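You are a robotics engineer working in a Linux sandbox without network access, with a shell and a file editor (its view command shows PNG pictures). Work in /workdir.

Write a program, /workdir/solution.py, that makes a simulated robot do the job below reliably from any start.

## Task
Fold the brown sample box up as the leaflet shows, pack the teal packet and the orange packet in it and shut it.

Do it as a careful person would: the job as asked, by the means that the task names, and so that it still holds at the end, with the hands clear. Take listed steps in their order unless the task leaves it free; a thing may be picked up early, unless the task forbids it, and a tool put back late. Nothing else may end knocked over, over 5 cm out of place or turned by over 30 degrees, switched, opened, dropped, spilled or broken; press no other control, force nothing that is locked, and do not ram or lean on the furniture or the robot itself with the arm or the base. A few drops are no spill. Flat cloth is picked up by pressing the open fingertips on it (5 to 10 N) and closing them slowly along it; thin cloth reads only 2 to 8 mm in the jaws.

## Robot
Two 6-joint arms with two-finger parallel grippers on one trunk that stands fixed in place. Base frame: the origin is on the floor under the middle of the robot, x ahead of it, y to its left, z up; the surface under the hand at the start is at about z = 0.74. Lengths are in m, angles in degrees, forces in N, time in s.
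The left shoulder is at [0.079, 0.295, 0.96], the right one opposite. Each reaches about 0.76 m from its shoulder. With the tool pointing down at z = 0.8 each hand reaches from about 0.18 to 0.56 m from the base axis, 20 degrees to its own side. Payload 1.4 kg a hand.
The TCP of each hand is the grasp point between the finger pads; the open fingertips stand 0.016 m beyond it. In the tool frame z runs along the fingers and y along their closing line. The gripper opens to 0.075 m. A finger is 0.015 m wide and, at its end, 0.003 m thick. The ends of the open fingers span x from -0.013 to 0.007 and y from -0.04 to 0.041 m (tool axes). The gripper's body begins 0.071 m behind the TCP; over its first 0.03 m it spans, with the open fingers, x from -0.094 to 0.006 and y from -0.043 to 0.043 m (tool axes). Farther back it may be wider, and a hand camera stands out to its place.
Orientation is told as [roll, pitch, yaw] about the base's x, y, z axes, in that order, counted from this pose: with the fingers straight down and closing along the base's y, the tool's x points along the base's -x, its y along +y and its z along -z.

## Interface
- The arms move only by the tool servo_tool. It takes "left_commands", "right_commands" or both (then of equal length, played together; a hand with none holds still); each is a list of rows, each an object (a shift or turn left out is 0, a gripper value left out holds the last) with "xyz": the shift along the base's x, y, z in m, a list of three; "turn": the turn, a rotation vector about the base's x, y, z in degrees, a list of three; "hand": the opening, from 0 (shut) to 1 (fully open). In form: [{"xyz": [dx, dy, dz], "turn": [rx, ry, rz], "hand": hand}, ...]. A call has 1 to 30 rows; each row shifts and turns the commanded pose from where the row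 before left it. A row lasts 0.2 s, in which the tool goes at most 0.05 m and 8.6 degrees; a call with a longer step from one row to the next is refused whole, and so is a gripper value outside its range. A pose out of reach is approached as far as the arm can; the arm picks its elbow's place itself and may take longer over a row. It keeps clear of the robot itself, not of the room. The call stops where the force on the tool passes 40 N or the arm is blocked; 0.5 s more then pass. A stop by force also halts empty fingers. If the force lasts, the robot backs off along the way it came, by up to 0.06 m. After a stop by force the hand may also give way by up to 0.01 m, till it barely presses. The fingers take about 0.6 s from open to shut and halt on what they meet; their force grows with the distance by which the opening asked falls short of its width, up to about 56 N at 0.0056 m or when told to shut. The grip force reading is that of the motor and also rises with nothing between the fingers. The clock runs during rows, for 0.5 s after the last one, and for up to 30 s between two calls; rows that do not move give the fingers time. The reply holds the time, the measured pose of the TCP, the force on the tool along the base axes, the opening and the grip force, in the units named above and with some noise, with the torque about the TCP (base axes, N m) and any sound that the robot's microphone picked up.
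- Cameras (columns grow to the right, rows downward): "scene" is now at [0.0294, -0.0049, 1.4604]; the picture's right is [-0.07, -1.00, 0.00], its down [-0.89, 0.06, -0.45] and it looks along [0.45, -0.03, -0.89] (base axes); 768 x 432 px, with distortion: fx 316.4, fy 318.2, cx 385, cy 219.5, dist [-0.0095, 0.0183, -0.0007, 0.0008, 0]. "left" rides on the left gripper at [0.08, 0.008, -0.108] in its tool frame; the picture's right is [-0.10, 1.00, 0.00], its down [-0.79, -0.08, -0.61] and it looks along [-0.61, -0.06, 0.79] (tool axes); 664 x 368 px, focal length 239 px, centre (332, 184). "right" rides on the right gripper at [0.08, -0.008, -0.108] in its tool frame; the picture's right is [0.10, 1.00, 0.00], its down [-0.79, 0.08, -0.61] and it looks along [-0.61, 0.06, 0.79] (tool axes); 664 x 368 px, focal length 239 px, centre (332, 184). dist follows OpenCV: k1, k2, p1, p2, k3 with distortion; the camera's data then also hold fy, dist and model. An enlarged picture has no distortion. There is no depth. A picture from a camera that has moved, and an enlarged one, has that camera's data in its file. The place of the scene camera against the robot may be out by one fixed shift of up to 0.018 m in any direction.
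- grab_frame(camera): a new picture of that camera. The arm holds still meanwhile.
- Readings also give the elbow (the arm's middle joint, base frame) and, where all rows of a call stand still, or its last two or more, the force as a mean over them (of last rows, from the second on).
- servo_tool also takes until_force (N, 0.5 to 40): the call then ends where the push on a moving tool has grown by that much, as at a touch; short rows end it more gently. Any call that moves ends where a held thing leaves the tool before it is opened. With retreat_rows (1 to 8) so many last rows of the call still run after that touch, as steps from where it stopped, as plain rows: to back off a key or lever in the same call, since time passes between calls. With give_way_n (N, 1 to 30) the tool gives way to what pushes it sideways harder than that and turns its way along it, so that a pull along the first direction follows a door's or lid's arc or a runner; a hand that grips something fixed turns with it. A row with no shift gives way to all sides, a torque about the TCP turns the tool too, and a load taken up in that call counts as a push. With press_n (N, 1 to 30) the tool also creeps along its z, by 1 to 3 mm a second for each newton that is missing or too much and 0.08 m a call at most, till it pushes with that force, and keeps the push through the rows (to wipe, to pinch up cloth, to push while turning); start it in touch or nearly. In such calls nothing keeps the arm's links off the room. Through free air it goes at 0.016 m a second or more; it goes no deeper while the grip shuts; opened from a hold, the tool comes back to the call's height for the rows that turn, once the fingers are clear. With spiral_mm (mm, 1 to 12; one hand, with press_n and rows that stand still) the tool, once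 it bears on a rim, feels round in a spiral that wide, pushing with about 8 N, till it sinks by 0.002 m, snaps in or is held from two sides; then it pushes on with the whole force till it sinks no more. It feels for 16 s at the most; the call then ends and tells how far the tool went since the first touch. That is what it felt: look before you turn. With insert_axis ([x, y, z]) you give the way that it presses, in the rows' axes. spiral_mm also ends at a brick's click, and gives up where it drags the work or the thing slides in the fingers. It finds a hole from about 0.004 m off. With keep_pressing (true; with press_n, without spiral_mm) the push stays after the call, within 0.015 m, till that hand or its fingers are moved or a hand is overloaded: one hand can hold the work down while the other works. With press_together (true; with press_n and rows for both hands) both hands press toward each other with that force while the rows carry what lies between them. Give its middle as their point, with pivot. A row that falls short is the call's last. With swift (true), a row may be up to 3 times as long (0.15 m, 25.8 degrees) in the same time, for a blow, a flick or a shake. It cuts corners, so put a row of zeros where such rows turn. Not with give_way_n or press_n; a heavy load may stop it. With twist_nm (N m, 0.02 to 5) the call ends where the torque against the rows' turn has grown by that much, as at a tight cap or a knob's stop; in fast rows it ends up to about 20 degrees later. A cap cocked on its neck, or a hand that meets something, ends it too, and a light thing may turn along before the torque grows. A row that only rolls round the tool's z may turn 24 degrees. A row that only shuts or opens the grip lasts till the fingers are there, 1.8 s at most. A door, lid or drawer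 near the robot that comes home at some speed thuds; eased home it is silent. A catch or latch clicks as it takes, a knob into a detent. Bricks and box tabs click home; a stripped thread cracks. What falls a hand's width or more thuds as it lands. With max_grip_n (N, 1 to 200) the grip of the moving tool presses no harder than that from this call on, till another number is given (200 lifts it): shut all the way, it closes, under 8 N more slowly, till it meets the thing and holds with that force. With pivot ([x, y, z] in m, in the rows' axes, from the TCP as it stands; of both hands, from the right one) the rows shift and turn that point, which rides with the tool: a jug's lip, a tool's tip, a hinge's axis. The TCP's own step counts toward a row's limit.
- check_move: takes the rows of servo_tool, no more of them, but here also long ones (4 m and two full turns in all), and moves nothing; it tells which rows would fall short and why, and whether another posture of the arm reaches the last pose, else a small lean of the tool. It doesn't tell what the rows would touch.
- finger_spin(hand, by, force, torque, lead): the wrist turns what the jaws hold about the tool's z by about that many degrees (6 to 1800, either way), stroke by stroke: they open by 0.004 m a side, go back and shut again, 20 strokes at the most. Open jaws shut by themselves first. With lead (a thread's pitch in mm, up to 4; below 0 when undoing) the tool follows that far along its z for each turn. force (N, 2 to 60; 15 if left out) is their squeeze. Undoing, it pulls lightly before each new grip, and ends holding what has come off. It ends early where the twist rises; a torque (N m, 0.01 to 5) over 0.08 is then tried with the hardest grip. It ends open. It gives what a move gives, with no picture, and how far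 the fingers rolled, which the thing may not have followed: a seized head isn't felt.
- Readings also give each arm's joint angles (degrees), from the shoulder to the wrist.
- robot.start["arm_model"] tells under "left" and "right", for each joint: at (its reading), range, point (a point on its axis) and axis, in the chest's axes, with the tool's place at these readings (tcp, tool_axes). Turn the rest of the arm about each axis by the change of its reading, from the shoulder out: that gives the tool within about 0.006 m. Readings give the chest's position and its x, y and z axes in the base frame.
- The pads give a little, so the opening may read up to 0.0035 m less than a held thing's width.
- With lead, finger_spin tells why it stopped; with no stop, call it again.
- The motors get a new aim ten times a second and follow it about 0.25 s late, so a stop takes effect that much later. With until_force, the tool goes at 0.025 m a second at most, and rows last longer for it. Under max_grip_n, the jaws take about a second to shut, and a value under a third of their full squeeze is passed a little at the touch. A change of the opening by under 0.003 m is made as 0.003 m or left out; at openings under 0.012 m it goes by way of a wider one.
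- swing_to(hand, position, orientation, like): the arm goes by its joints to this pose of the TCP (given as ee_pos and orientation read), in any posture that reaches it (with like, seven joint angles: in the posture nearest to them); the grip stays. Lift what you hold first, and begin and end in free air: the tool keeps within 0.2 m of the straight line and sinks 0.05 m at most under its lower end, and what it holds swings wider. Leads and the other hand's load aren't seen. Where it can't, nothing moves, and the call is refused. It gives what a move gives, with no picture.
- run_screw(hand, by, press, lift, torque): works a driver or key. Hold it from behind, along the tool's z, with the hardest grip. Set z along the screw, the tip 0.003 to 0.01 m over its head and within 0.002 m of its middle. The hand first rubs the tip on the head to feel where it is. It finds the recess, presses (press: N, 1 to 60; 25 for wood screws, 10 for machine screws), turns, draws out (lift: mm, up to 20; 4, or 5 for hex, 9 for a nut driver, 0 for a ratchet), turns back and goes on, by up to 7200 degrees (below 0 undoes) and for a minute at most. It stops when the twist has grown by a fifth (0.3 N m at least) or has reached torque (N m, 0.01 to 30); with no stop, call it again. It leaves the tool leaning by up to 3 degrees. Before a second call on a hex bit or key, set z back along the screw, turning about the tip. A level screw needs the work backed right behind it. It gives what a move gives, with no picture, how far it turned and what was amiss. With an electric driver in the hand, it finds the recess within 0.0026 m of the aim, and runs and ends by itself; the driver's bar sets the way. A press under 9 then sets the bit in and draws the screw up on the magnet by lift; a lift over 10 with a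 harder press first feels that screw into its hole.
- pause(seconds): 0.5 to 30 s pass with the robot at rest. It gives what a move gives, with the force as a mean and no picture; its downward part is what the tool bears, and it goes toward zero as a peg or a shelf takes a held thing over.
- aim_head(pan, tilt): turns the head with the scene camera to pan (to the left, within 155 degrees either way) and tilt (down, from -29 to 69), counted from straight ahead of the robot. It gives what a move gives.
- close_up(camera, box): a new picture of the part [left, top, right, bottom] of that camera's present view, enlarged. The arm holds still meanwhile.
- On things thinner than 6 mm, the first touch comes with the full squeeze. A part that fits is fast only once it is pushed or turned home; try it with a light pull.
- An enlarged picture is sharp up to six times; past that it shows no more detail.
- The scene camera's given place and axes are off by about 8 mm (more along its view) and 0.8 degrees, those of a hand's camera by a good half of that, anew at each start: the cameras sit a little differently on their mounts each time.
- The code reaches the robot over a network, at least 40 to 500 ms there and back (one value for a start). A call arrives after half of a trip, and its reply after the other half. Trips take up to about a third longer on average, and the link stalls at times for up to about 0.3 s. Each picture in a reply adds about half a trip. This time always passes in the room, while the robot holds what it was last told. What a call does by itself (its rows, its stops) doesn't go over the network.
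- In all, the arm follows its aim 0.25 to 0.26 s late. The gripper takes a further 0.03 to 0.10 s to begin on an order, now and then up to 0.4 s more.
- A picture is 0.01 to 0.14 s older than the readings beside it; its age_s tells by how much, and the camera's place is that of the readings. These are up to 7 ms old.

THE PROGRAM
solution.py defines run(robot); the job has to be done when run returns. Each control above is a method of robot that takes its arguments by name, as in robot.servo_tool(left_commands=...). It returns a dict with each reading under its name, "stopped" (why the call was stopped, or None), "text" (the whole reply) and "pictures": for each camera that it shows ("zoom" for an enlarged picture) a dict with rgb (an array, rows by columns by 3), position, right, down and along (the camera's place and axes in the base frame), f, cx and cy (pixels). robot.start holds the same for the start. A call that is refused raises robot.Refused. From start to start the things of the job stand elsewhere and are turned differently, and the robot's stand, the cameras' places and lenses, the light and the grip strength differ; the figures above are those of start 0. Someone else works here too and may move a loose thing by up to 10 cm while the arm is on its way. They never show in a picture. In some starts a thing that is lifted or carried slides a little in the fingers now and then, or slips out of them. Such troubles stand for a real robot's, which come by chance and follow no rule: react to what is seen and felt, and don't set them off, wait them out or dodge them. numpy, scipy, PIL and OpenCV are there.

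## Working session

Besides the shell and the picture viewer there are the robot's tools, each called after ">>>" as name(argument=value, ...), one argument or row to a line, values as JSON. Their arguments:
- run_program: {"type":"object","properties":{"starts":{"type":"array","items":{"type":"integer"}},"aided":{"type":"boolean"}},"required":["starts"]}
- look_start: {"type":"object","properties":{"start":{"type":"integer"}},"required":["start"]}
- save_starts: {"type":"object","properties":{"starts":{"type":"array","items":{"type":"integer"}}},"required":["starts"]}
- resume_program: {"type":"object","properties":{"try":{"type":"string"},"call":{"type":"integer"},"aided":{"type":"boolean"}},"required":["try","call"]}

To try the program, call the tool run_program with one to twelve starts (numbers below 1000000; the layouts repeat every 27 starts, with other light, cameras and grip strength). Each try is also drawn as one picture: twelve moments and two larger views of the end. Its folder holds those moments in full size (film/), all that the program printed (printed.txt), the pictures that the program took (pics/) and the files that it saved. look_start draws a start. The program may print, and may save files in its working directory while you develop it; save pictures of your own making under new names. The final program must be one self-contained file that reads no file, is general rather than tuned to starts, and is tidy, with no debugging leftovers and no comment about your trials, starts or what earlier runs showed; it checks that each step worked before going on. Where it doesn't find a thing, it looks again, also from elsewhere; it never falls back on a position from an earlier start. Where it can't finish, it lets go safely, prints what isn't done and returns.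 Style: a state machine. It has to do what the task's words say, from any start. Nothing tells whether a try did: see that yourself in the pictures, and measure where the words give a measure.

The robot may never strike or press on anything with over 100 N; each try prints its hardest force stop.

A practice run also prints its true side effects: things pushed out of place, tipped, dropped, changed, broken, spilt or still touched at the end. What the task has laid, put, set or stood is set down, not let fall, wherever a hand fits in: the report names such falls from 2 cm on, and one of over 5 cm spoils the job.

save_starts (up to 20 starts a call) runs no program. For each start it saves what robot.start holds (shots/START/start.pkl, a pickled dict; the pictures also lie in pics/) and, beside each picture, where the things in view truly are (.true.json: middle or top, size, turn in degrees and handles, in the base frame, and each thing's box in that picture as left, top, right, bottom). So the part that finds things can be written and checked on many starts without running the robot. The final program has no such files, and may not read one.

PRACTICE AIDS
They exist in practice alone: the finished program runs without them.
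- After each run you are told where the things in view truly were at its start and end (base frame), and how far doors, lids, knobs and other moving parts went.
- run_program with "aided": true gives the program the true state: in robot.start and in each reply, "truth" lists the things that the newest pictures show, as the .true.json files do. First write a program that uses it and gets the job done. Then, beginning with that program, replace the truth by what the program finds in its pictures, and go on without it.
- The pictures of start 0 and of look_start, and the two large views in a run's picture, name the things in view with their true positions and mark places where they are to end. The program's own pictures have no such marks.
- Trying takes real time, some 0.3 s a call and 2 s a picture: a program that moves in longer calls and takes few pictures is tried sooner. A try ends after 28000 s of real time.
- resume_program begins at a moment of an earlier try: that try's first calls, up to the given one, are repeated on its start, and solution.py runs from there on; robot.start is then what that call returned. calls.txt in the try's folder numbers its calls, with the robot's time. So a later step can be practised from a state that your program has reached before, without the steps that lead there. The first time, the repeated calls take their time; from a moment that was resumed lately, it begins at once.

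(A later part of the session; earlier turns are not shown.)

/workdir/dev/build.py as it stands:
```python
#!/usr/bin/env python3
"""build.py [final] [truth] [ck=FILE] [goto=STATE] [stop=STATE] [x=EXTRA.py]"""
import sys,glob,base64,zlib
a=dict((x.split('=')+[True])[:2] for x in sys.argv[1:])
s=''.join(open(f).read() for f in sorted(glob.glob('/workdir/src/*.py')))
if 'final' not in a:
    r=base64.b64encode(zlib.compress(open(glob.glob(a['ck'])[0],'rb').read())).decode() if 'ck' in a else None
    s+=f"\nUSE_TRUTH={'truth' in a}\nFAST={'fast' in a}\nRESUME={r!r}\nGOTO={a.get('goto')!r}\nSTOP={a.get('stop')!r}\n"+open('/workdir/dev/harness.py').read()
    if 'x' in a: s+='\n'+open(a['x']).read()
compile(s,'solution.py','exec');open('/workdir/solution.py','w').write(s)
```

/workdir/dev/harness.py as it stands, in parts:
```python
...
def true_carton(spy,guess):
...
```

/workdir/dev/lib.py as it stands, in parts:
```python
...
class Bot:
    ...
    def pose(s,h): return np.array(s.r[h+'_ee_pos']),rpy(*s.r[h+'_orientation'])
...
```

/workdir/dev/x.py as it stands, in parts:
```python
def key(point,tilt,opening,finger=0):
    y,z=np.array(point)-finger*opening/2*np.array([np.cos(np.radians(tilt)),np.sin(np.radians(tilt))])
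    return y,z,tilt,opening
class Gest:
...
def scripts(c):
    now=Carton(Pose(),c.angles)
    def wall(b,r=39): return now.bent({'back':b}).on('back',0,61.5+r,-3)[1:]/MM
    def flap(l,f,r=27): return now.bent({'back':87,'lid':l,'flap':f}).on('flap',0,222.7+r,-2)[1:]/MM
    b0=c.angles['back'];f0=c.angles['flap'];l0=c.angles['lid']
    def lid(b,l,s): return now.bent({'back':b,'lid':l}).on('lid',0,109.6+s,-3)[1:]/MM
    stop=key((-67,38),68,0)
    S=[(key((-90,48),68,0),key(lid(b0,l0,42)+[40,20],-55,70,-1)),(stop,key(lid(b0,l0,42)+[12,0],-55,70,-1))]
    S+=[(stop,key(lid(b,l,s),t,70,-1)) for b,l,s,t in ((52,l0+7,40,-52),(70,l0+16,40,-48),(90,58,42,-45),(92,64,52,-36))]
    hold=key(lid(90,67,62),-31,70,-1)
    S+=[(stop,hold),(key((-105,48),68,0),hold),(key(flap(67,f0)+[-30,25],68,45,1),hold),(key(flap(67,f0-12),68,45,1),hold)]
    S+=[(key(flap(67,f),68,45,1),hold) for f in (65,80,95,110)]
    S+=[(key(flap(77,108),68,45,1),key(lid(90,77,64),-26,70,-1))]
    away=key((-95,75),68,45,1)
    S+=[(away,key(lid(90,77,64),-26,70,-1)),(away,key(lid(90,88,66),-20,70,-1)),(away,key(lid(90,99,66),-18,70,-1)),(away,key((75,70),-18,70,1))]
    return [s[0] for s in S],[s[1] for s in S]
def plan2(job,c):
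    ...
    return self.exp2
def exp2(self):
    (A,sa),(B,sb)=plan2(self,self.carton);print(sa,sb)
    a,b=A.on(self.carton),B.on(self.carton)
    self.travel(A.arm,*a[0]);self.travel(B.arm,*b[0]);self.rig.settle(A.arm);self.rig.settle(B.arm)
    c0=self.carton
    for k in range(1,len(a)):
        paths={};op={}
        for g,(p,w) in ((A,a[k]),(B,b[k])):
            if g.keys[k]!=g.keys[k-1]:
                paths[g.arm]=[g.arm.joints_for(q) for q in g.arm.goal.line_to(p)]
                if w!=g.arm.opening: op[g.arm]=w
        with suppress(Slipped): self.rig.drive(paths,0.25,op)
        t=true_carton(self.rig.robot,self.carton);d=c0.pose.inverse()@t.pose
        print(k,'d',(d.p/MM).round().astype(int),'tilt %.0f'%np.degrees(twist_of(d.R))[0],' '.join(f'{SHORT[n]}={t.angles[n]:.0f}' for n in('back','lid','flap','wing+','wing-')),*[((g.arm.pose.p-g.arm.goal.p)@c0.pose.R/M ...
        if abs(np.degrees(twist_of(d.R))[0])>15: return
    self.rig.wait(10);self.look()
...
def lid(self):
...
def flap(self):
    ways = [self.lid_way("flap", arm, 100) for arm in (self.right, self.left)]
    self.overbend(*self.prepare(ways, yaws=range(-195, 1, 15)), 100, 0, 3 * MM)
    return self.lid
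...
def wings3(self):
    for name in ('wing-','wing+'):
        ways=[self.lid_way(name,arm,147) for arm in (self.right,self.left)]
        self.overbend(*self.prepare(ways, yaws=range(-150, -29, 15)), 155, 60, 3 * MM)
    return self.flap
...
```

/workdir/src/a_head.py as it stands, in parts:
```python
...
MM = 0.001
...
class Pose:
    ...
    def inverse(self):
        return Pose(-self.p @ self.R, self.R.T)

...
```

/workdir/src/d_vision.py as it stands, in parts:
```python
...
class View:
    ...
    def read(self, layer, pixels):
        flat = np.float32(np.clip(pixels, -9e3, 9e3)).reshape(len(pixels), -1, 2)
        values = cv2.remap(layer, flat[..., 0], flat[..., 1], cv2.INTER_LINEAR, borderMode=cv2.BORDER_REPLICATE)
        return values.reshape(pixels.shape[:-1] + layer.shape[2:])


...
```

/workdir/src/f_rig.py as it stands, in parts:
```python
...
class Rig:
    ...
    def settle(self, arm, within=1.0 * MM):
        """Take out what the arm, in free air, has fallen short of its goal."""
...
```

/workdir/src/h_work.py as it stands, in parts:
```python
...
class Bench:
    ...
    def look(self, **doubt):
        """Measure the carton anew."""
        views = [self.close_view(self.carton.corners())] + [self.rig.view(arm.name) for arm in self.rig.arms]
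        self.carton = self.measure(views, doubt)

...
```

```bash
cd /workdir; cat dev/harness.py; cat src/d_vision.py src/e_find.py
```

```text
# ======================= dev harness
import pickle, sys, types, base64, zlib, traceback, io, time
np.set_printoptions(precision=3, suppress=True, linewidth=220)
TN={'side+':'right side','side-':'left side','front ear+':'right front ear','front ear-':'left front ear','back ear+':'right back ear','back ear-':'left back ear','front':'front wall','top':'wall top','inner':'inner wall','back':'back wall','lid':'lid','flap':'lid flap','wing+':'right lid wing','wing-':'left lid wing'}
SHORT={n:''.join(w[0] for w in n.rstrip('+-').split())+(n[-1] if n[-1] in '+-' else '') for n in HINGES};SHORT['flap']='fl'
_m=types.ModuleType('sol');sys.modules['sol']=_m
for _k,_v in list(globals().items()):
    if isinstance(_v,type) and _v.__module__==Pose.__module__ and _k!='Pose': _v.__module__='sol';setattr(_m,_k,_v)
Pose.__module__='sol';_m.Pose=Pose
def _getstate(v): return {k:x for k,x in v.__dict__.items() if k not in('tint','card','layers')}
def _setstate(v,d):
    v.__dict__.update(d)
    pic={'rgb':v.rgb,'right':v.R[:,0],'down':v.R[:,1],'along':v.R[:,2],'position':v.position,'f':v.f[0],'fy':v.f[1],'cx':v.middle[0]+.5,'cy':v.middle[1]+.5}
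    w=View(pic,v.grey);v.tint,v.card,v.layers=w.tint,w.card,w.layers
View.__getstate__=_getstate;View.__setstate__=_setstate
class Spy:
    def __init__(s,robot,n=0,truth=None):
        s.robot,s.n,s.truth,s.start,s.Refused=robot,n,truth or {},robot.start,robot.Refused;s.fresh=set();s.last=robot.start;s.see(robot.start)
    def see(s,r):
        if 'truth' in r: s.fresh=set()
        for o in r.get('truth',[]): k=o['name'].replace('brown sample box ','');s.truth[k]=o;s.fresh.add(k)
    def __getattr__(s,name):
        def f(**a):
            r=getattr(s.robot,name)(**a);s.n+=1;s.see(r)
            if 'left_ee_pos' in r: s.last=r
            extra=[l for l in r['text'].split('\n') if any(w in l.lower() for w in('sound','click','thud','reach','short','stop','heard')) and 'stops so far' not in l]
            if r['stopped'] or extra: print('   !!',s.n,name,[e[:70] for e in extra] or r['stopped'])
            return r
        return f
def true_carton(spy,guess):
    T=spy.truth
    if 'brown sample box' not in T: return guess
    ang={n:T[t]['now'] if t in T else guess.angles[n] for n,t in TN.items()}
    b=T['brown sample box'];A=[np.zeros(3)];B=[np.array(b['centre'])];a=[];bb=[]
    for n in('side+','side-','front','back'):
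        if TN[n] in spy.fresh:
            o=T[TN[n]];A.append(PANELS[n].pivot);B.append(np.array(o['pivot']));a.append(PANELS[n].axis*.08);bb.append(np.array(o['axis'])*.08)
    if len(A)<3: return Carton.lying(*b['centre'][:2],b['yaw'],ang)
    A,B=np.array(A),np.array(B)
    R=Rotation.align_vectors(np.vstack([B-B.mean(0),bb]),np.vstack([A-A.mean(0),a]))[0].as_matrix()
    p=B.mean(0)-R@A.mean(0)
    if b['tilt']<.7 and p[2]<.7425: return Carton.lying(*p[:2],heading(R[:,0]),ang)
    return Carton(Pose(p,R),ang)
def tell(c): return f"({c.pose.p[0]:.3f},{c.pose.p[1]:.3f},{c.pose.p[2]:.3f}) yaw {c.yaw:.1f} tilt {np.degrees(np.arccos(min(1,c.pose.R[2,2]))):.1f} "+' '.join(f'{SHORT[n]}={a:.0f}' for n,a in c.angles.items() if abs(a)>.7)
def _note(job,*what):
    spy=job.rig.robot
    if what[0]=='calibration':
        c=what[1];v=c.state*c.DOUBT
        print('  cal',len(c.sightings),'L',v[:6].round(1),(v[6:9]*1e3).round(1),'R',v[12:18].round(1),(v[18:21]*1e3).round(1),'head',(v[24:27]*1e3).round(1),'miss',np.linalg.norm(c.misfit(c.state)[33:].reshape(-1,6),axis=1).round(1))
        what=('cal blank',tell(c.carton))
    print(f" [{spy.n} t={spy.last['time_s']:.0f}]",*what,'| T '+tell(true_carton(spy,job.carton)) if spy.truth and job.carton and what[0] not in('pinch','pin','arrange') else '')
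Job.note=_note
def hands(job):
    for a in job.rig.arms:
        print('    ',a.name[0],'err',((a.pose.p-a.goal.p)*1e3).round(1),np.degrees(twist_of(a.pose.R@a.goal.R.T)).round(1),'w',a.width,'F',job.rig.robot.last[a.name+'_contact_force'])
_measure=Job.measure
def measure(job,views,*a,**k):
    spy=job.rig.robot;t=true_carton(spy,job.carton)
    pickle.dump((views,job.carton,a,k,t,set(spy.fresh)),open(f'obs_{spy.n:04d}.pkl','wb'))
    if USE_TRUTH:
        print(f' [{spy.n}] look: expected',tell(job.carton),'\n        truth   ',tell(t));return t
    c=_measure(job,views,*a,**k)
    print(f' [{spy.n}] look: seen ',tell(c),'\n        truth',tell(t) if spy.truth else '');return c
Job.measure=measure
if FAST:
    def look(job,*a,**k):
        t=true_carton(job.rig.robot,job.carton);d=t.pose.apart(job.carton.pose)
        print(f' [{job.rig.robot.n}] look d={d[0]*1e3:.0f}mm',tell(t));job.carton=t
    Job.look=look
_cal=Calibration.__init__
def cal_init(s,rig,carton):
    if USE_TRUTH:
        T=rig.robot.truth['brown sample box'];carton=TRUE0[0];s.DOUBT=np.r_[s.DOUBT[:30],.0005,.0005,.2]
    _cal(s,rig,carton)
Calibration.__init__=cal_init
TRUE0=[None]
def save(job,label):
    spy=job.rig.robot;job.rig.robot=None;ov=job.overview
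    if ov is not None:
        job.overview=types.SimpleNamespace(**{k:getattr(ov,k) for k in('camera','position','R','f','middle','size')})
    pickle.dump((job,label,spy.n,spy.truth),open(f'ck_{spy.n:04d}_{label}.pkl','wb'));job.rig.robot=spy;job.overview=ov
    print(f"=== {spy.n} t={spy.last['time_s']:.0f} {label}")
def load(robot):
    job,label,n,truth=pickle.loads(zlib.decompress(base64.b64decode(RESUME)));job.rig.robot=Spy(robot,n,truth)
    ov=View.__new__(View);ov.__dict__.update(job.overview.__dict__);job.overview=ov
    fresh=Job(robot)
    for k,v in fresh.__dict__.items(): job.__dict__.setdefault(k,v)
    for k,v in fresh.rig.__dict__.items(): job.rig.__dict__.setdefault(k,v)
    return job,label
def run(robot):
    if RESUME: job,label=load(robot);state=getattr(job,GOTO or label)
    else:
        job=Job(Spy(robot));state=job.survey
        if USE_TRUTH: TRUE0[0]=true_carton(job.rig.robot,Carton.lying(0,0,0))
    try:
        while state:
            state=state()
            save(job,state.__name__ if state else 'end')
            if state and state.__name__==STOP: break
    except Exception:
        e=sys.exc_info();print('FAIL',repr(e[1])[:200],[f'{f.name}:{f.lineno}' for f in traceback.extract_tb(e[2])][1:]);hands(job)
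_settle=Rig.settle
def settle(rig,arm,within=1.0*MM):
    _settle(rig,arm,within);d,a=arm.pose.apart(arm.goal)
    if d>within+1.5*MM: print(f'   ?? settle {arm.name} left {d*1e3:.1f}mm {a:.1f}deg',(arm.joints-arm.wanted).round(1))
Rig.settle=settle

# ---------------------------------------------------------------- seeing

def edge_marks(spacing=7 * MM):
    """Points along the blank's edges: panel, place, direction, outward normal, hinge or -1."""
    marks = []

    def add(index, a, b, inside, hinge=-1, skip=()):
        length = np.linalg.norm(b - a)
        along = (b - a) / length
        out = np.cross(along, UP)
        out *= np.sign(out @ ((a + b) / 2 - inside))
        count = int(round(length / spacing))
        for k in range(count):
            p = a + (b - a) * (k + 0.5) / count
            if not any(child.covers((p + out * MM)[None])[0] for child in skip):
                marks.append((index, p, along, out, hinge))

    for index, (name, panel) in enumerate(PANELS.items()):
        children = [p for p in PANELS.values() if p.parent == name]
        middle = panel.outline.mean(0)
        for a, b in zip(panel.outline, panel.outline[1:]):
            if name != "base":
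                add(index, a, b, middle, skip=children)
        if name != "base":
            add(index, panel.outline[-1], panel.outline[0], middle, index)
    for slot in SLOTS:
        for a, b in ((slot[0], slot[1]), (slot[2], slot[3])):
            add(0, a, b, (a + b) - slot.mean(0))
    return [np.array(column) for column in zip(*marks)]


MARK_PANEL, MARK_PLACE, MARK_ALONG, MARK_OUT, MARK_HINGE = edge_marks()
MARK_PARENT = np.array([NAMES.index(PANELS[NAMES[i]].parent or "base") for i in MARK_PANEL])
MOVED_BY = np.array([[NAMES[i] in carried_by(name) for name in HINGES] for i in MARK_PANEL])


def step(x, at, width):
    return 0.5 + 0.5 * np.tanh((x - at) / width)


def tints(rgb, blur=0.8):
    """Log brightness, red over green and green over blue."""
    logs = np.log(cv2.GaussianBlur(np.float32(rgb), (0, 0), blur) + 4.0)
    return np.dstack([logs.mean(2), logs[..., 0] - logs[..., 1], logs[..., 1] - logs[..., 2]])


def grey_of(tint, guess):
    """The tint that grey things have in a picture, or the guess where it shows too few of them."""
    pixels = tint[::4, ::4].reshape(-1, 3)
    pixels = pixels[(pixels[:, 0] > np.percentile(pixels[:, 0], 90) - 0.9) & (pixels[:, 0] < 5.45), 1:]
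    grey = np.array(guess)
    for reach in (0.22, 0.16, 0.12):
        near = pixels[np.linalg.norm(pixels - grey, axis=1) < reach]
        if len(near) < 0.08 * len(pixels):
            return np.array(guess)
        grey = np.median(near, axis=0)
    return grey


class View:
    """A picture with its camera, whose axes are the picture's right, down and along."""

    def __init__(self, picture, grey=(0.0, 0.05)):
        self.rgb = np.asarray(picture["rgb"])
        given = np.column_stack([picture["right"], picture["down"], picture["along"]])
        self.place(Pose(picture["position"], Rotation.from_matrix(given).as_matrix()))
        self.f = np.array([picture["f"], picture.get("fy", picture["f"])], float)
        self.middle = np.array([picture["cx"], picture["cy"]], float) - 0.5
        self.size = np.array(self.rgb.shape[1::-1])
        if "dist" in picture:
            K = np.array([[self.f[0], 0, self.middle[0]], [0, self.f[1], self.middle[1]], [0, 0, 1]])
            self.rgb = cv2.undistort(self.rgb, K, np.array(picture["dist"], float))
        tint = tints(self.rgb)
        self.grey = grey_of(tint, grey)
        self.tint = tint - np.float32([0, *self.grey])
        red, yellow = cv2.GaussianBlur(self.tint[..., 1:], (0, 0), 0.8).transpose(2, 0, 1)
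        self.card = np.float32(step(yellow, 0.2, 0.07) * step(red, 0.06, 0.05) * (1 - step(red, 0.6, 0.08)))
        self.layers = np.dstack([self.tint, self.card])
        self.screen = np.full(self.card.shape, 9.0, np.float32)

    def place(self, camera):
        self.camera, self.position, self.R = camera, camera.p, camera.R

    def hide_behind(self, bodies):
        """Note what these convex bodies, each a set of points, cover."""
        seen = [self.project(body) for body in bodies]
        seen = [(pixels[depth > 0.01], depth[depth > 0.01].min()) for pixels, depth in seen if (depth > 0.01).sum() > 3]
        for pixels, depth in sorted(seen, key=lambda pair: -pair[1]):
            cv2.fillConvexPoly(self.screen, cv2.convexHull(np.int32(pixels)), float(depth))
        self.screen = cv2.erode(self.screen, np.ones((7, 7)))

    def project(self, points):
        local = (np.atleast_2d(points) - self.position) @ self.R
        depth = np.maximum(local[:, 2], 1e-3)
        return self.middle + self.f * local[:, :2] / depth[:, None], local[:, 2]

    def rays(self, pixels):
        pixels = np.atleast_2d(pixels)
        return np.column_stack([(pixels - self.middle) / self.f, np.ones(len(pixels))]) @ self.R.T

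    def onto(self, pixels, height):
        rays = self.rays(pixels)
        return self.position + rays * ((height - self.position[2]) / rays[:, 2])[:, None]

    def shows(self, pixels, rim=3):
        return ((pixels > rim) & (pixels < self.size - 1 - rim)).all(-1)

    def read(self, layer, pixels):
        flat = np.float32(np.clip(pixels, -9e3, 9e3)).reshape(len(pixels), -1, 2)
        values = cv2.remap(layer, flat[..., 0], flat[..., 1], cv2.INTER_LINEAR, borderMode=cv2.BORDER_REPLICATE)
        return values.reshape(pixels.shape[:-1] + layer.shape[2:])


def first_hits(frames, eye, rays, skip=None, rim=0.0):
    """How far along each ray (1 = its full length) it first meets a panel."""
    nearest = np.full(len(rays), np.inf)
    for index, name in enumerate(NAMES):
        frame = frames[name]
        start, way = (eye - frame.p) @ frame.R, rays @ frame.R
        reach = -start[2] / np.where(np.abs(way[:, 2]) < 1e-9, 1e-9, way[:, 2])
        hit = (reach > 0) & PANELS[name].covers(start + way * reach[:, None], rim)
        if skip is not None:
            hit &= (skip != index).all(0)
        nearest = np.where(hit, np.minimum(nearest, reach), nearest)
    return nearest


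class Outline:
    """The edges of a carton that a view should show, with how each should look."""

    def __init__(self, carton, view, wanted=None):
        frames = carton.frames
        R = np.array([frames[n].R for n in NAMES])[MARK_PANEL]
        shift = np.array([frames[n].p for n in NAMES])[MARK_PANEL]
        place = np.einsum("nij,nj->ni", R, MARK_PLACE) + shift
        bend = np.array([0.0] + [carton.angles[n] for n in HINGES])[MARK_PANEL]
        crease = MARK_HINGE >= 0
        pixels, depth = view.project(place)
        keep = view.shows(pixels) & (depth > 0.03) & (depth < view.read(view.screen, pixels))
        keep &= ~crease | (bend > 25)
        if wanted is not None:
            keep &= wanted
        ids = np.flatnonzero(keep)
        skip = np.array([MARK_PANEL[ids], np.where(crease[ids], MARK_PARENT[ids], -1)])
        lifted = place[ids] - view.position
        ids = ids[first_hits(frames, view.position, lifted, skip, 1.2 * MM) > 1 - 2.5 * MM / depth[ids]]

        R, place, pixels, crease = R[ids], place[ids], pixels[ids], crease[ids]
        along, out = np.einsum("nij,nj->ni", R, MARK_ALONG[ids]), np.einsum("nij,nj->ni", R, MARK_OUT[ids])
        sight = view.position - place
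        face = R[:, :, 2] * np.sign((R[:, :, 2] * sight).sum(1))[:, None]
        tangent = view.project(place + along * MM)[0] - pixels
        scale = view.f[0] * MM / depth[ids]
        self.length = np.linalg.norm(tangent, axis=1)
        tangent /= self.length[:, None] + 1e-9
        normal = tangent[:, ::-1] * [1, -1]

        def across(offset):
            return ((view.project(place + offset)[0] - pixels) * normal).sum(1)

        normal *= np.where(across(out * MM) < 0, -1, 1)[:, None]
        near, far = across(face * HALF), across(-face * HALF)
        beyond = view.rays(pixels + normal * (np.maximum(4 * scale, 3))[:, None])
        self.free = np.isinf(first_hits(frames, view.position, beyond, rim=MM))
        self.inner = np.where(crease & self.free, 1.5 * scale, near)
        self.outer = np.where(crease, self.inner, np.maximum(near, far))
        self.weight = np.where(crease & ~self.free, 0.4, 1.0) * np.minimum(self.length / scale * 1.5, 1)
        self.ids, self.place, self.pixels, self.depth = ids, place, pixels, depth[ids]
        self.tangent, self.normal, self.scale = tangent, normal, scale

    def likeness(self, view, offsets):
        """How much (0 to 1) the picture looks like each edge, when shifted across itself by the offsets."""
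        def strip(shift):
            across = (offsets[None] + shift[:, None])[..., None, None] * self.normal[:, None, None]
            sideways = np.array([-1.0, -0.5, 0.0, 0.5, 1.0])[:, None] * (self.tangent * np.minimum(
                2.5 * self.length, 6)[:, None])[:, None, None]
            return view.read(view.layers, self.pixels[:, None, None] + across + sideways).mean(2)

        def contrast(a, b):
            change = np.linalg.norm((a - b)[..., :3] * [1, 1.5, 1.5], axis=-1)
            return change ** 2 / (change ** 2 + 0.2 ** 2)

        inside, outside = strip(self.inner - 3), strip(self.outer + 3)
        edge = (contrast(strip(self.inner - 1), strip(self.inner + 1))
                + contrast(strip(self.outer - 1), strip(self.outer + 1))) / 2
        card = np.maximum(inside[..., 3], 0.15)
        return card * np.where(self.free[:, None], (0.15 + 0.85 * edge) * (1 - 0.85 * outside[..., 3]),
                               edge * (0.5 + 0.5 * outside[..., 3]))

    def pull(self, view, reach):
        """For each edge the shift (pixels) to its likeliest place within about reach, and the trust in it."""
        count = int(np.ceil(2.5 * reach / 0.75))
        offsets = np.arange(-count, count + 1) * 0.75
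        like = self.likeness(view, offsets)
        shown = view.shows(self.pixels[:, None] + offsets[None, :, None] * self.normal[:, None])
        odds = like ** 3 * shown * np.exp(-0.5 * (offsets / reach) ** 2)
        total = odds.sum(1) + 1e-9
        shift = odds @ offsets / total
        spread = odds @ offsets ** 2 / total - shift ** 2
        return shift, self.weight * total / (total + 0.1) * reach ** 2 / (reach ** 2 + spread)

    def slopes(self, view):
        """Pixels across each edge per metre that its point moves in the room."""
        local = (self.place - view.position) @ view.R
        g = self.normal * view.f / self.depth[:, None]
        return np.column_stack([g, -(g * local[:, :2]).sum(1) / self.depth]) @ view.R.T


def refine(carton, views, doubt, reaches=(8, 6, 4, 3, 2, 1.5, 1.5)):
    """Fit the carton's edges to the views.

    doubt gives the standard error of the first guess: "shift" (m) and "turn" (degrees) along
    the room's axes, and degrees under a crease's name. Returns the carton and the covariance left.
    """
    sigma = np.concatenate([np.broadcast_to(doubt.get("shift", 0.0), 3),
                            np.radians(np.broadcast_to(doubt.get("turn", 0.0), 3)),
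                            np.radians([doubt.get(n, 0.0) for n in HINGES])]) + 1e-7
    first, state = carton, np.zeros(len(sigma))
    for reach in reaches:
        H, g = np.diag(sigma ** -2.0), -state / sigma ** 2
        for view in views:
            outline = Outline(carton, view)
            if not len(outline.ids):
                continue
            shift, trust = outline.pull(view, reach)
            slope = outline.slopes(view)
            J = [slope, np.cross(outline.place - carton.pose.p, slope)]
            for k, name in enumerate(HINGES):
                pivot, axis = carton.hinge(name)
                way = np.cross(axis, outline.place - pivot)
                J.append(((way * slope).sum(1) * MOVED_BY[outline.ids, k])[:, None])
            J = np.hstack(J)
            weight = trust / (2.0 + 0.3 * reach ** 2)
            H += J.T @ (J * weight[:, None])
            g += J.T @ (shift * weight)
        state = state + np.linalg.solve(H, g)
        carton = Carton(Pose(first.pose.p + state[:3], twist(state[3:6]) @ first.pose.R),
                        {n: first.angles[n] + np.degrees(a) for n, a in zip(HINGES, state[6:])})
    return carton, np.linalg.inv(H)


def agreement(carton, views, slack=1.5, names=None):
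    """The mean likeness of the edges that should show, and their number."""
    wanted = None if names is None else np.isin(MARK_PANEL, [NAMES.index(n) for n in names])
    total = count = 0.0
    for view in views:
        outline = Outline(carton, view, wanted)
        if len(outline.ids):
            like = outline.likeness(view, np.linspace(-slack, slack, 1 + 2 * int(np.ceil(slack)))).max(1)
            total += like @ outline.weight
            count += outline.weight.sum()
    return total / (count + 1e-6), count



# ---------------------------------------------------------------- finding things

CELL = 4 * MM
MAP_X, MAP_Y = np.arange(0.0, 1.1, CELL), np.arange(-0.6, 0.7, CELL)
MAP = np.dstack([*np.meshgrid(MAP_X, MAP_Y, indexing="ij"), np.full((len(MAP_X), len(MAP_Y)), TABLE)])
PACKET = np.array([48, 75, 18]) * MM
PACKET_CORNERS = np.array(list(itertools.product((-0.5, 0.5), repeat=3))) * PACKET
PACKET_DOTS = np.array(list(itertools.product(*(steps(-h, h, 10 * MM) for h in PACKET / 2))))
COLOURS = ("teal", "orange")


def from_above(view, layer):
    """A layer of the view drawn on the map of the table's plane, and where the view shows that plane."""
    pixels = view.project(MAP.reshape(-1, 3))[0].reshape(*MAP.shape[:2], 2)
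    return view.read(layer, pixels), view.shows(pixels) & (view.read(view.screen, pixels) > 5)


def blank_guesses(view):
    """Flat cartons that match the brown of the view best, one for each way round."""
    card, shown = from_above(view, view.card)
    brown = np.float32((card - 0.5) * shown)
    reach, found = 76, []
    padded = cv2.copyMakeBorder(brown, *[reach] * 4, cv2.BORDER_CONSTANT)
    for yaw in range(0, 360, 4):
        shape = np.zeros((2 * reach + 1,) * 2, np.float32)
        for panel in PANELS.values():
            cells = (panel.outline @ turn(UP, yaw).T)[:, 1::-1] / CELL + reach
            cv2.fillPoly(shape, [np.int32(np.round(cells))], 1.0)
        match = cv2.matchTemplate(padded, 2 * shape - cv2.dilate(shape, np.ones((11, 11))), cv2.TM_CCORR)
        cell = np.unravel_index(match.argmax(), match.shape)
        found.append((match[cell], yaw, cell))
    best = max(found)
    other = max(f for f in found if abs(wrap(f[1] - best[1])) > 90)
    return [Carton.lying(*MAP[cell][:2], yaw) for _, yaw, cell in (best, other)]


def table_corner(view, carton):
    """The x of the table's front edge and the y of its right edge, from where its light top ends."""
    light = from_above(view, view.tint[..., 0])[0]
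    middle = carton.at(0, 0)

    def edge(strip, places, low, high):
        rise = np.percentile(strip[4:] - strip[:-4], 60, axis=1)
        rise = np.where((places[2:-2] > low) & (places[2:-2] < high), np.maximum(rise, 0), 0)
        near = np.abs(np.arange(len(rise)) - rise.argmax()) < 5
        return np.average(places[2:-2][near], weights=rise[near] ** 2 + 1e-9)

    right = edge(light[(MAP_X > 0.32) & (MAP_X < 0.5)].T, MAP_Y, middle[1] - 0.45, middle[1])
    front = edge(light[:, (MAP_Y > right) & (MAP_Y < 0.3)], MAP_X, 0.1, middle[0])
    return front, right


def other_things(view, corner, known):
    """Points on all that stands on the table besides the known bodies, taken as half as tall as it looks long."""
    tint, shown = from_above(view, view.tint)
    light = np.uint8(np.clip(tint[..., 0] * 45, 0, 255))
    odd = np.abs(np.float32(light) - cv2.medianBlur(light, 31)) > 0.33 * 45
    odd |= np.linalg.norm(tint[..., 1:], axis=2) > 0.3
    covered = np.zeros(odd.shape, np.uint8)
    for body in known:
        flat = view.onto(view.project(body)[0], TABLE)
        cv2.fillConvexPoly(covered, cv2.convexHull(np.int32((flat - MAP[0, 0])[:, 1::-1] / CELL)), 1)
    odd &= shown & (cv2.dilate(covered, np.ones((9, 9))) == 0)
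    odd &= (MAP[..., 0] > corner[0] + 0.03) & (MAP[..., 1] > corner[1] + 0.02)
    odd = cv2.morphologyEx(np.uint8(odd), cv2.MORPH_CLOSE, np.ones((9, 9)))
    points = [np.zeros((0, 3))]
    for contour in cv2.findContours(odd, cv2.RETR_EXTERNAL, cv2.CHAIN_APPROX_NONE)[0]:
        rim = MAP[contour[::3, 0, 1], contour[::3, 0, 0]]
        if cv2.contourArea(contour) > 20:
            away = np.linalg.norm((rim - view.position)[:, :2], axis=1)
            height = np.clip(np.ptp(rim[:, 0]) * (view.position[2] - TABLE) / away.min() / 2, 0.04, 0.35)
            points += [rim[away < away.min() + 0.15] + z * UP for z in steps(0.01, height, 0.025)]
    points = np.vstack(points)
    return points[points[:, 0] < 0.9]


def packet_mask(view, colour):
    red, yellow = view.tint[..., 1], view.tint[..., 2]
    mask = (red < -0.4) & (np.abs(yellow) < 0.2) if colour == "teal" else (red > 0.47) & (yellow > 0.4)
    return cv2.medianBlur(np.uint8(mask & (view.screen > 5)), 3)


def find_packet(view, colour, floor=TABLE):
    """The pose of a packet that lies flat at that height, from the outline of its colour, or None."""
    mask = cv2.morphologyEx(packet_mask(view, colour), cv2.MORPH_CLOSE, np.ones((5, 5)))
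    ways = np.array([toward(a)[:2] for a in range(0, 360, 10)])
    best = (2.0 * MM, None)
    for contour in cv2.findContours(mask, cv2.RETR_EXTERNAL, cv2.CHAIN_APPROX_NONE)[0]:
        rim = np.float64(contour[:, 0])
        flat = view.onto(rim, floor + PACKET[2])
        area = cv2.contourArea(cv2.convexHull(np.float32(flat[:, :2]))) / (PACKET[0] * PACKET[1])
        if not 0.6 < area < 2.2 or not view.shows(rim, 1).all():
            continue
        extent = (rim @ ways.T).max(0) + 0.5
        scale = view.project(flat.mean(0))[1][0] / view.f[0]

        def lying(x):
            return Pose([x[0], x[1], floor + PACKET[2] / 2], turn(UP, x[2]))

        def misfit(x):
            return ((view.project(lying(x)(PACKET_CORNERS))[0] @ ways.T).max(0) - extent) * scale - x[3]

        for yaw in (0, 60, 120):
            fit = least_squares(misfit, [*flat.mean(0)[:2], yaw, 0], x_scale=[MM, MM, 1, MM], loss="soft_l1", f_scale=MM)
            error = np.abs(fit.fun).mean() + max(0.0, abs(fit.x[3]) - 2 * MM - scale) / 2
            if error < best[0]:
                best = (error, lying(fit.x))
    return best[1]
```

View /workdir/start0/pics/000_scene.png

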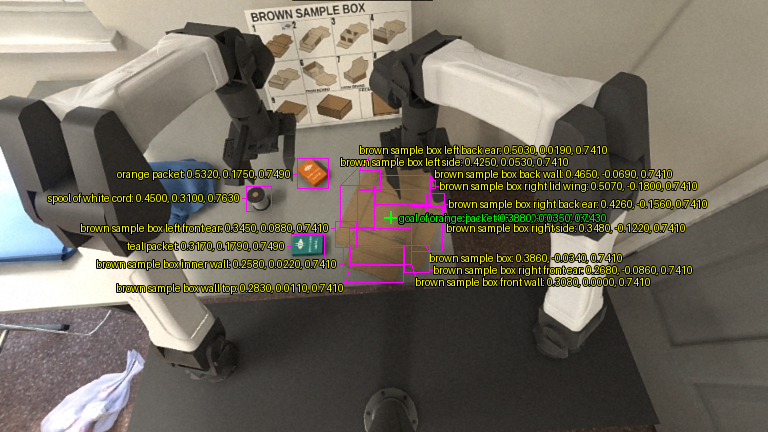

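```bash
cd /workdir; sed -i 's/ways=\[self.lid_way(name,arm,147)/ways=[self.lid_way(name,arm,140)/' dev/x.py; python3 dev/build.py truth fast 'ck=runs/050_start0/ck_0511*' goto=wings3 x=dev/x.py; ls runs | tail -5
```

```text
054_start0
055_start0
056_start0
057_start0
058_start0
```

>>> resume_program(
  try="050_start0",
  call=511,
  aided=true,
)

```text
start 0: the program ran to its end; ended at 1816 s after 137 calls; force stops 0; side effects: sample box flap is still touched; picture: runs/059_start0/film.png
truly, at the start (base frame, m): brown sample box middle [0.386, -0.034, 0.741], turned -114.0 degrees; teal packet middle [0.317, 0.179, 0.749], turned -1.0 degrees; brown sample box inside top [0.388, -0.035, 0.743], turned -114.0 degrees; orange packet middle [0.532, 0.175, 0.749], turned -48.0 degrees; brown sample box right side middle [0.348, -0.122, 0.741], turned to -0.0 degrees (shut 90.0, open 0.0); brown sample box right front ear middle [0.268, -0.086, 0.741], turned to -0.0 degrees (shut 90.0, open 0.0); spool of white cord middle [0.45, 0.31, 0.763], turned 180.0 degrees; brown sample box front wall middle [0.308, 0.0, 0.741], turned to -0.0 degrees (shut 90.0, open 0.0); brown sample box wall top middle [0.283, 0.011, 0.741], turned to -0.0 degrees (shut 90.0, open 0.0); brown sample box right back ear middle [0.426, -0.156, 0.741], turned to 0.0 degrees (shut 90.0, open 0.0); brown sample box inner wall middle [0.258, 0.022, 0.741], turned to 0.0 degrees (shut 90.0, open 0.0); brown sample box left front ear middle [0.345, 0.088, 0.741], turned to -0.0 degrees (shut 90.0, open 0.0); brown sample box back wall middle [0.465, -0.069, 0.741], turned to -0.0 degrees (shut 90.0, open 0.0); brown sample box left side middle [0.425, 0.053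, 0.741], turned to -0.0 degrees (shut 90.0, open 0.0); brown sample box left back ear middle [0.503, 0.019, 0.741], turned to 0.0 degrees (shut 90.0, open 0.0); brown sample box right lid wing middle [0.507, -0.18, 0.741], turned to 0.0 degrees (shut 90.0, open 0.0)
truly, at the end (base frame, m): brown sample box middle [0.384, -0.115, 0.741], turned -29.0 degrees; teal packet middle [0.317, 0.179, 0.749], turned -1.0 degrees; orange packet middle [0.532, 0.175, 0.749], turned -48.0 degrees; brown sample box wall top middle [0.356, -0.166, 0.79], turned to 80.9 degrees (shut 90.0, open 0.0); brown sample box lid flap middle [0.357, -0.163, 0.824], turned to 53.0 degrees (shut 90.0, open 0.0); brown sample box front wall middle [0.354, -0.169, 0.766], turned to 89.5 degrees (shut 90.0, open 0.0); brown sample box lid middle [0.391, -0.103, 0.812], turned to 71.9 degrees (shut 90.0, open 0.0); brown sample box back wall middle [0.415, -0.059, 0.766], turned to 84.7 degrees (shut 90.0, open 0.0); brown sample box left back ear middle [0.373, -0.042, 0.766], turned to 89.2 degrees (shut 90.0, open 0.0); brown sample box right back ear middle [0.451, -0.086, 0.766], turned to 89.3 degrees (shut 90.0, open 0.0); brown sample box left lid wing middle [0.327, -0.078, 0.797], turned to 87.4 degrees (shut 90.0, open 0.0); brown sample box right lid wing middle [0.445, -0.144, 0.797], turned to 87.9 degrees (shut 90.0, open 0.0); brown sample box left side middle [0.321, -0.08, 0.766], turned to 89.5 degrees (shut 90.0, open 0.0); brown sample box right side middle [0.447, -0.15, 0.766], turned to 89.7 degrees (shut 90.0, open 0.0); spool of white cord middle [0.45, 0.31, 0.763], turned 180.0 degrees; leaflet middle [0.807, 0.088, 0.873], turned -86.0 degrees
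truly, parts that move: brown sample box right side turns from 90 (shut) to 0 (open) degrees: -0 at the start, -0 to 89.7 on the way, 89.7 at the end; brown sample box right front ear turns from 90 (shut) to 0 (open) degrees: -0 at the start, -0 to -0 on the way, -0 at the end; brown sample box front wall turns from 90 (shut) to 0 (open) degrees: -0 at the start, -0 to 89.5 on the way, 89.5 at the end; brown sample box wall top turns from 90 (shut) to 0 (open) degrees: -0 at the start, -0 to 80.9 on the way, 80.9 at the end; brown sample box right back ear turns from 90 (shut) to 0 (open) degrees: 0 at the start, 0 to 90 on the way, 89.3 at the end; brown sample box inner wall turns from 90 (shut) to 0 (open) degrees: 0 at the start, 0 to 0 on the way, 0 at the end; brown sample box left front ear turns from 90 (shut) to 0 (open) degrees: -0 at the start, -0 to -0 on the way, -0 at the end; brown sample box back wall turns from 90 (shut) to 0 (open) degrees: -0 at the start, -0 to 90.5 on the way, 84.7 at the end
90 be+=89 s-=90 fe-=90 be-=89 f=90 t=81 i=98 b=38 fl=49 w+=88 w-=86
[38, 38, 49] d [ 1 13 37] tilt -37 b=37 l=37 fl=49 w+=88 w-=87 [-1 -1  8]
[38, 68, 49] d [ 2 13 37] tilt -37 b=37 l=68 fl=49 w+=88 w-=87 [-1 -2  9]
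[38, 38, 49] d [ 3 13 37] tilt -37 b=37 l=38 fl=49 w+=88 w-=86 [-1 -1  6]
[38, 38, 49] d [10  6  1] tilt -1 b=37 l=40 fl=49 w+=88 w-=98 [2 1 1]
 [608] look d=12mm (0.392,-0.103,0.741) yaw -42.2 tilt 0.0 s+=90 fe+=90 be+=89 s-=90 fe-=90 be-=89 f=90 t=81 i=98 b=37 l=38 fl=49 w+=88 w-=86
=== 608 t=1721 exp
 [608] look d=0mm (0.392,-0.103,0.741) yaw -42.2 tilt 0.0 s+=90 fe+=90 be+=89 s-=90 fe-=90 be-=89 f=90 t=81 i=98 b=37 l=38 fl=49 w+=88 w-=86
 [608 t=1721] arrange (array([ 0.38 , -0.101]), -30) 1.4 
 [608 t=1721] pinch right side+ 2.0 (23, 0, -30, 1) 
 [611] look d=0mm (0.392,-0.103,0.741) yaw -42.2 tilt 0.0 s+=90 fe+=90 be+=89 s-=90 fe-=90 be-=89 f=90 t=81 i=98 b=37 l=38 fl=49 w+=88 w-=86
 [621] look d=6mm (0.386,-0.103,0.741) yaw -30.7 tilt 0.0 s+=90 fe+=90 be+=89 s-=90 fe-=90 be-=89 f=90 t=81 i=98 b=37 l=38 fl=49 w+=88 w-=86
=== 621 t=1750 exp2
1.609646361224529 1.9756158526256093
1 d [0 6 0] tilt 0 b=37 l=38 fl=49 w+=88 w-=86 [ 3 -1 -1] [-4  1  1]
2 d [1 6 0] tilt 0 b=58 l=40 fl=49 w+=88 w-=86 [ 3 -1 -1] [-3  2  1]
3 d [1 6 0] tilt 0 b=76 l=47 fl=49 w+=88 w-=86 [ 3 -1 -1] [-3  4  0]
4 d [1 6 0] tilt 0 b=90 l=56 fl=49 w+=88 w-=87 [ 2 -1 -1] [-2  4  3]
5 d [2 6 0] tilt 0 b=90 l=62 fl=49 w+=88 w-=87 [ 2 -1 -1] [4 5 7]
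6 d [2 6 0] tilt 0 b=90 l=63 fl=49 w+=88 w-=87 [ 2 -1 -1] [6 4 7]
7 d [2 4 0] tilt 0 b=90 l=62 fl=49 w+=88 w-=87 [ 0  0 -2] [6 4 7]
8 d [2 3 0] tilt 0 b=90 l=62 fl=49 w+=88 w-=87 [ 0 -1 -1] [6 3 7]
9 d [3 2 0] tilt 0 b=90 l=62 fl=52 w+=88 w-=87 [ 2 -1  0] [6 3 8]
10 d [2 6 0] tilt 0 b=89 l=66 fl=63 w+=88 w-=87 [ 2 -1  2] [6 3 8]
11 d [2 6 0] tilt 0 b=87 l=68 fl=76 w+=88 w-=87 [ 2 -2  2] [6 4 7]
12 d [2 6 0] tilt 0 b=85 l=71 fl=85 w+=88 w-=87 [ 1 -4  3] [6 5 7]
13 d [3 9 0] tilt 0 b=85 l=72 fl=92 w+=88 w-=87 [ 1 -4  2] [7 8 5]
14 d [ 4 13  0] tilt 0 b=85 l=75 fl=92 w+=88 w-=88 [ 0 -3  3] [ 8 14 10]
15 d [2 3 0] tilt 0 b=85 l=75 fl=90 w+=88 w-=88 [2 1 0] [6 6 9]
16 d [ 3 -9  0] tilt 0 b=85 l=75 fl=90 w+=88 w-=88 [2 1 0] [ 7 -1 18]
17 d [  5 -12   0] tilt 0 b=85 l=75 fl=90 w+=88 w-=88 [2 1 0] [10 -4 30]
18 d [  5 -11   0] tilt 0 b=85 l=72 fl=53 w+=88 w-=87 [2 1 1] [ 2 -1  7]
 [648] look d=12mm (0.384,-0.115,0.741) yaw -29.3 tilt 0.0 s+=90 fe+=90 be+=89 s-=90 fe-=90 be-=89 f=90 t=81 i=98 b=85 l=72 fl=53 w+=88 w-=87
=== 648 t=1816 end
```

View /workdir/runs/059_start0/film.png

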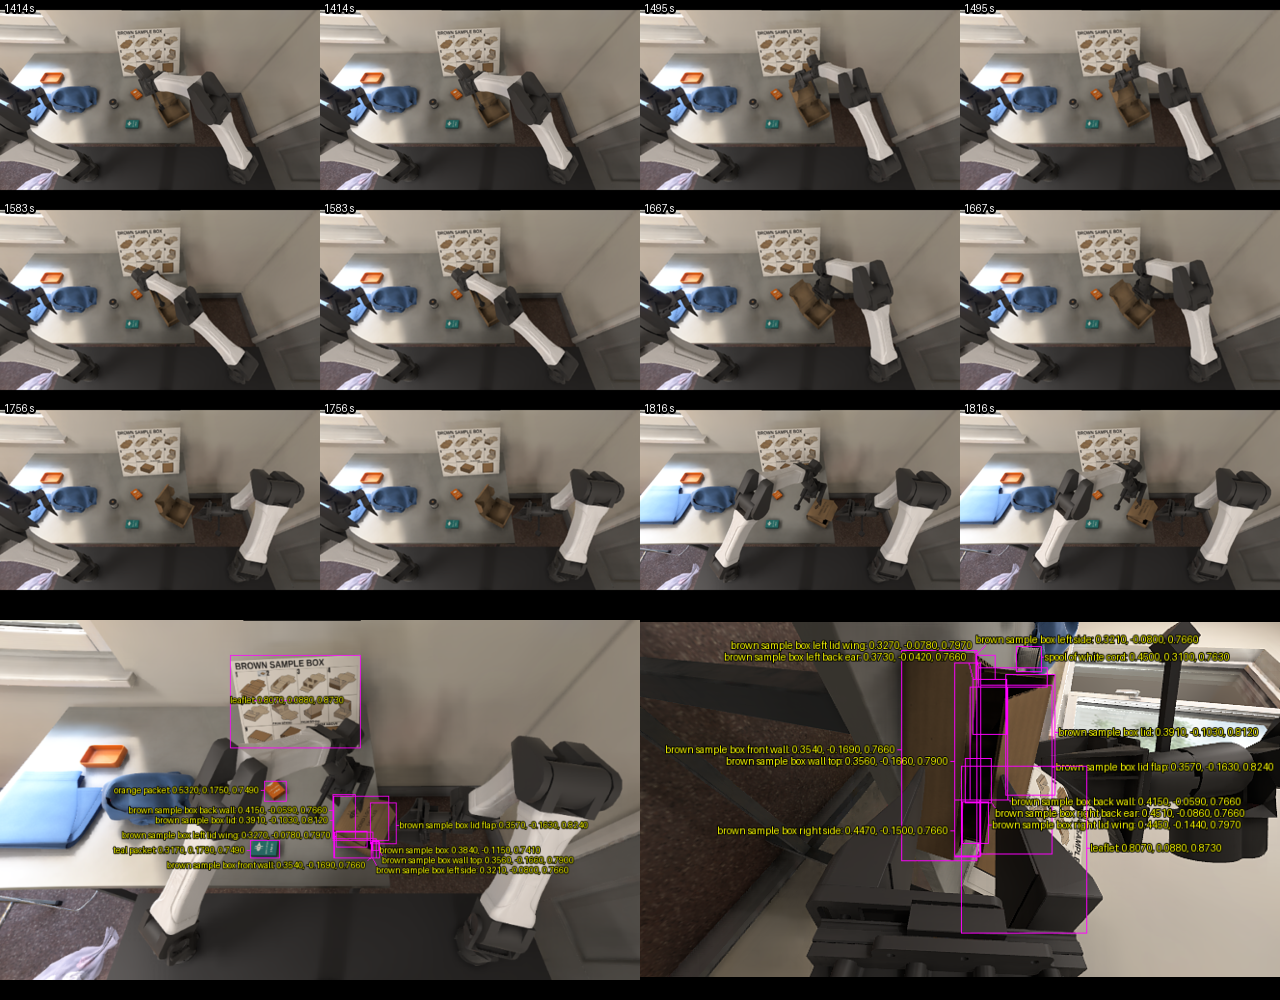

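```bash
cd /workdir; cut -c1-200 runs/059_start0/printed.txt | head -40; ls runs/059_start0 runs/059_start0/film
```

```text
 [511 t=1416] pinch right wing- 1.19 (22, 20, 0, -1) 
 [513] look d=0mm (0.384,-0.065,0.741) yaw -61.0 tilt 0.0 s+=90 fe+=90 be+=89 s-=90 fe-=90 be-=89 f=90 t=81 i=98 b=36 w+=85 w-=83
   ?? settle right left 2.8mm 0.6deg [-0.1 -0.1  0.1 -0.5  0.1 -0.1]
 [526 t=1495] overbent 144 | T (0.386,-0.067,0.744) yaw -61.5 tilt 1.7 s+=90 fe+=90 be+=89 s-=90 fe-=90 be-=89 f=90 t=81 i=98 b=36 w+=85 w-=144
 [530] look d=4mm (0.384,-0.068,0.741) yaw -60.6 tilt 0.0 s+=90 fe+=90 be+=89 s-=90 fe-=90 be-=89 f=90 t=81 i=98 b=35 w+=85 w-=86
 [530 t=1502] pinch right wing+ 1.13 (22, -20, 0, 1) 
 [532] look d=0mm (0.384,-0.068,0.741) yaw -60.6 tilt 0.0 s+=90 fe+=90 be+=89 s-=90 fe-=90 be-=89 f=90 t=81 i=98 b=35 w+=85 w-=86
   ?? settle right left 5.8mm 0.5deg [-0.1 -0.  -1.   0.6  0.2 -0.1]
 [545 t=1583] overbent 144 | T (0.388,-0.067,0.744) yaw -59.8 tilt 2.8 s+=90 fe+=90 be+=89 s-=90 fe-=90 be-=89 f=90 t=81 i=98 b=35 l=4 w+=144 w-=86
 [549] look d=2mm (0.382,-0.068,0.741) yaw -60.5 tilt 0.0 s+=90 fe+=90 be+=89 s-=90 fe-=90 be-=89 f=90 t=81 i=98 b=36 w+=88 w-=86
=== 549 t=1592 flap
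 [549 t=1592] arrange (array([ 0.38 , -0.061]), -45) 1.32 
 [549 t=1592] pinch right side+ 1.96 (23, 0, 0, 1) 
 [551] look d=0mm (0.382,-0.068,0.741) yaw -60.5 tilt 0.0 s+=90 fe+=90 be+=89 s-=90 fe-=90 be-=89 f=90 t=81 i=98 b=36 w+=88 w-=86
   ?? settle right left 2.6mm 0.3deg [-0.2  0.1 -0.4  0.1  0.  -0. ]
 [562 t=1609] pinch left flap 1.32 (22, -20, 30, -1) 
 [564] look d=3mm (0.383,-0.063,0.741) yaw -46.1 tilt 0.0 s+=90 fe+=90 be+=89 s-=90 fe-=90 be-=89 f=90 t=81 i=98 b=36 w+=88 w-=86
   ?? settle left left 3.9mm 0.9deg [ 0.   0.2  0.3  0.5 -0.   0.2]
   ?? settle left left 7.3mm 1.3deg [0.1 0.  1.3 0.  0.1 0.1]
 [576 t=1638] overbent 100 | T (0.388,-0.067,0.745) yaw -45.5 tilt 2.4 s+=90 fe+=90 be+=89 s-=90 fe-=90 be-=89 f=90 t=81 i=98 b=37 l=3 fl=97 w+=88 w-=86
 [580] look d=3mm (0.383,-0.066,0.741) yaw -45.8 tilt 0.0 s+=90 fe+=90 be+=89 s-=90 fe-=90 be-=89 f=90 t=81 i=98 b=38 fl=49 w+=88 w-=86
=== 580 t=1646 lid
 [580 t=1646] arrange (array([ 0.38 , -0.101]), -45) 0.94 
 [580 t=1646] pinch right side+ 1.69 (23, 0, 0, 1) 
 [582] look d=0mm (0.383,-0.066,0.741) yaw -45.8 tilt 0.0 s+=90 fe+=90 be+=89 s-=90 fe-=90 be-=89 f=90 t=81 i=98 b=38 fl=49 w+=88 w-=86
 [590 t=1666] pinch left wing- 0.94 (19, 0, -60, 1) 
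 [593] look d=1mm (0.381,-0.100,0.741) yaw -45.0 tilt 0.0 s+=90 fe+=90 be+=89 s-=90 fe-=90 be-=89 f=90 t=81 i=98 b=38 fl=49 w+=88 w-=86
[38, 38, 49] d [ 1 13 37] tilt -37 b=37 l=37 fl=49 w+=88 w-=87 [-1 -1  8]
[38, 68, 49] d [ 2 13 37] tilt -37 b=37 l=68 fl=49 w+=88 w-=87 [-1 -2  9]
[38, 38, 49] d [ 3 13 37] tilt -37 b=37 l=38 fl=49 w+=88 w-=86 [-1 -1  6]
[38, 38, 49] d [10  6  1] tilt -1 b=37 l=40 fl=49 w+=88 w-=98 [2 1 1]
 [608] look d=12mm (0.392,-0.103,0.741) yaw -42.2 tilt 0.0 s+=90 fe+=90 be+=89 s-=90 fe-=90 be-=89 f=90 t=81 i=98 b=37 l=38 fl=49 w+=88 w-=86
=== 608 t=1721 exp
 [608] look d=0mm (0.392,-0.103,0.741) yaw -42.2 tilt 0.0 s+=90 fe+=90 be+=89 s-=90 fe-=90 be-=89 f=90 t=81 i=98 b=37 l=38 fl=49 w+=88 w-=86
 [608 t=1721] arrange (array([ 0.38 , -0.101]), -30) 1.4 
 [608 t=1721] pinch right side+ 2.0 (23, 0, -30, 1) 
 [611] look d=0mm (0.392,-0.103,0.741) yaw -42.2 tilt 0.0 s+=90 fe+=90 be+=89 s-=90 fe-=90 be-=89 f=90 t=81 i=98 b=37 l=38 fl=49 w+=88 w-=86
 [621] look d=6mm (0.386,-0.103,0.741) yaw -30.7 tilt 0.0 s+=90 fe+=90 be+=89 s-=90 fe-=90 be-=89 f=90 t=81 i=98 b=37 l=38 fl=49 w+=88 w-=86
=== 621 t=1750 exp2
1.609646361224529 1.9756158526256093
runs/059_start0:
calls.txt
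ck_0549_flap.pkl
ck_0580_lid.pkl
ck_0608_exp.pkl
ck_0621_exp2.pkl
ck_0648_end.pkl
film
film.png
printed.txt
solution.py

runs/059_start0/film:
00_1414s.png
01_1414s.png
02_1495s.png
03_1495s.png
04_1583s.png
05_1583s.png
06_1667s.png
07_1667s.png
08_1756s.png
09_1756s.png
10_1816s.png
11_1816s.png
```

```bash
cd /workdir; python3 - <<'E'
import re
s=open('dev/x.py').read()
a=s.index("    S+=[(stop,hold),(key((-105");b=s.index("    return [s[0] for s in S]")
s=s[:a]+'''    S+=[(stop,hold),(key((-105,48),66,0),hold),(key(flap(67,f0)+[-30,25],64,50,1),hold),(key(flap(67,f0-12),64,50,1),hold)]
    S+=[(key(flap(67,f),64,50,1),hold) for f in (65,80,95)]
    S+=[(key((-34,68),64,50,1),hold)]
    low=key(lid(90,76,62),-27,70,-1)
    S+=[(key((-38,64),64,50,1),low)]
    away=key((-110,75),64,50,1)
    S+=[(key((-70,68),64,50,1),low),(away,low),(away,key(lid(90,88,66),-20,70,-1)),(away,key(lid(90,99,66),-18,70,-1)),(away,key((75,70),-18,70,1))]
'''+s[b:]
s=s.replace("def exp2(self):\n","def exp2(self):\n    self.look()\n")
s=s.replace("        t=true_carton(self.rig.robot,self.carton);d=c0.pose.inverse()@t.pose\n        print(k,","        if 3<k<16:\n            with suppress(Slipped): self.rig.settle(B.arm,3*MM)\n        t=true_carton(self.rig.robot,self.carton);d=c0.pose.inverse()@t.pose\n        print(k,")
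open('dev/x.py','w').write(s)
E
python3 dev/build.py truth fast 'ck=runs/059_start0/ck_0621*' x=dev/x.py
```

```text
(no output)
```

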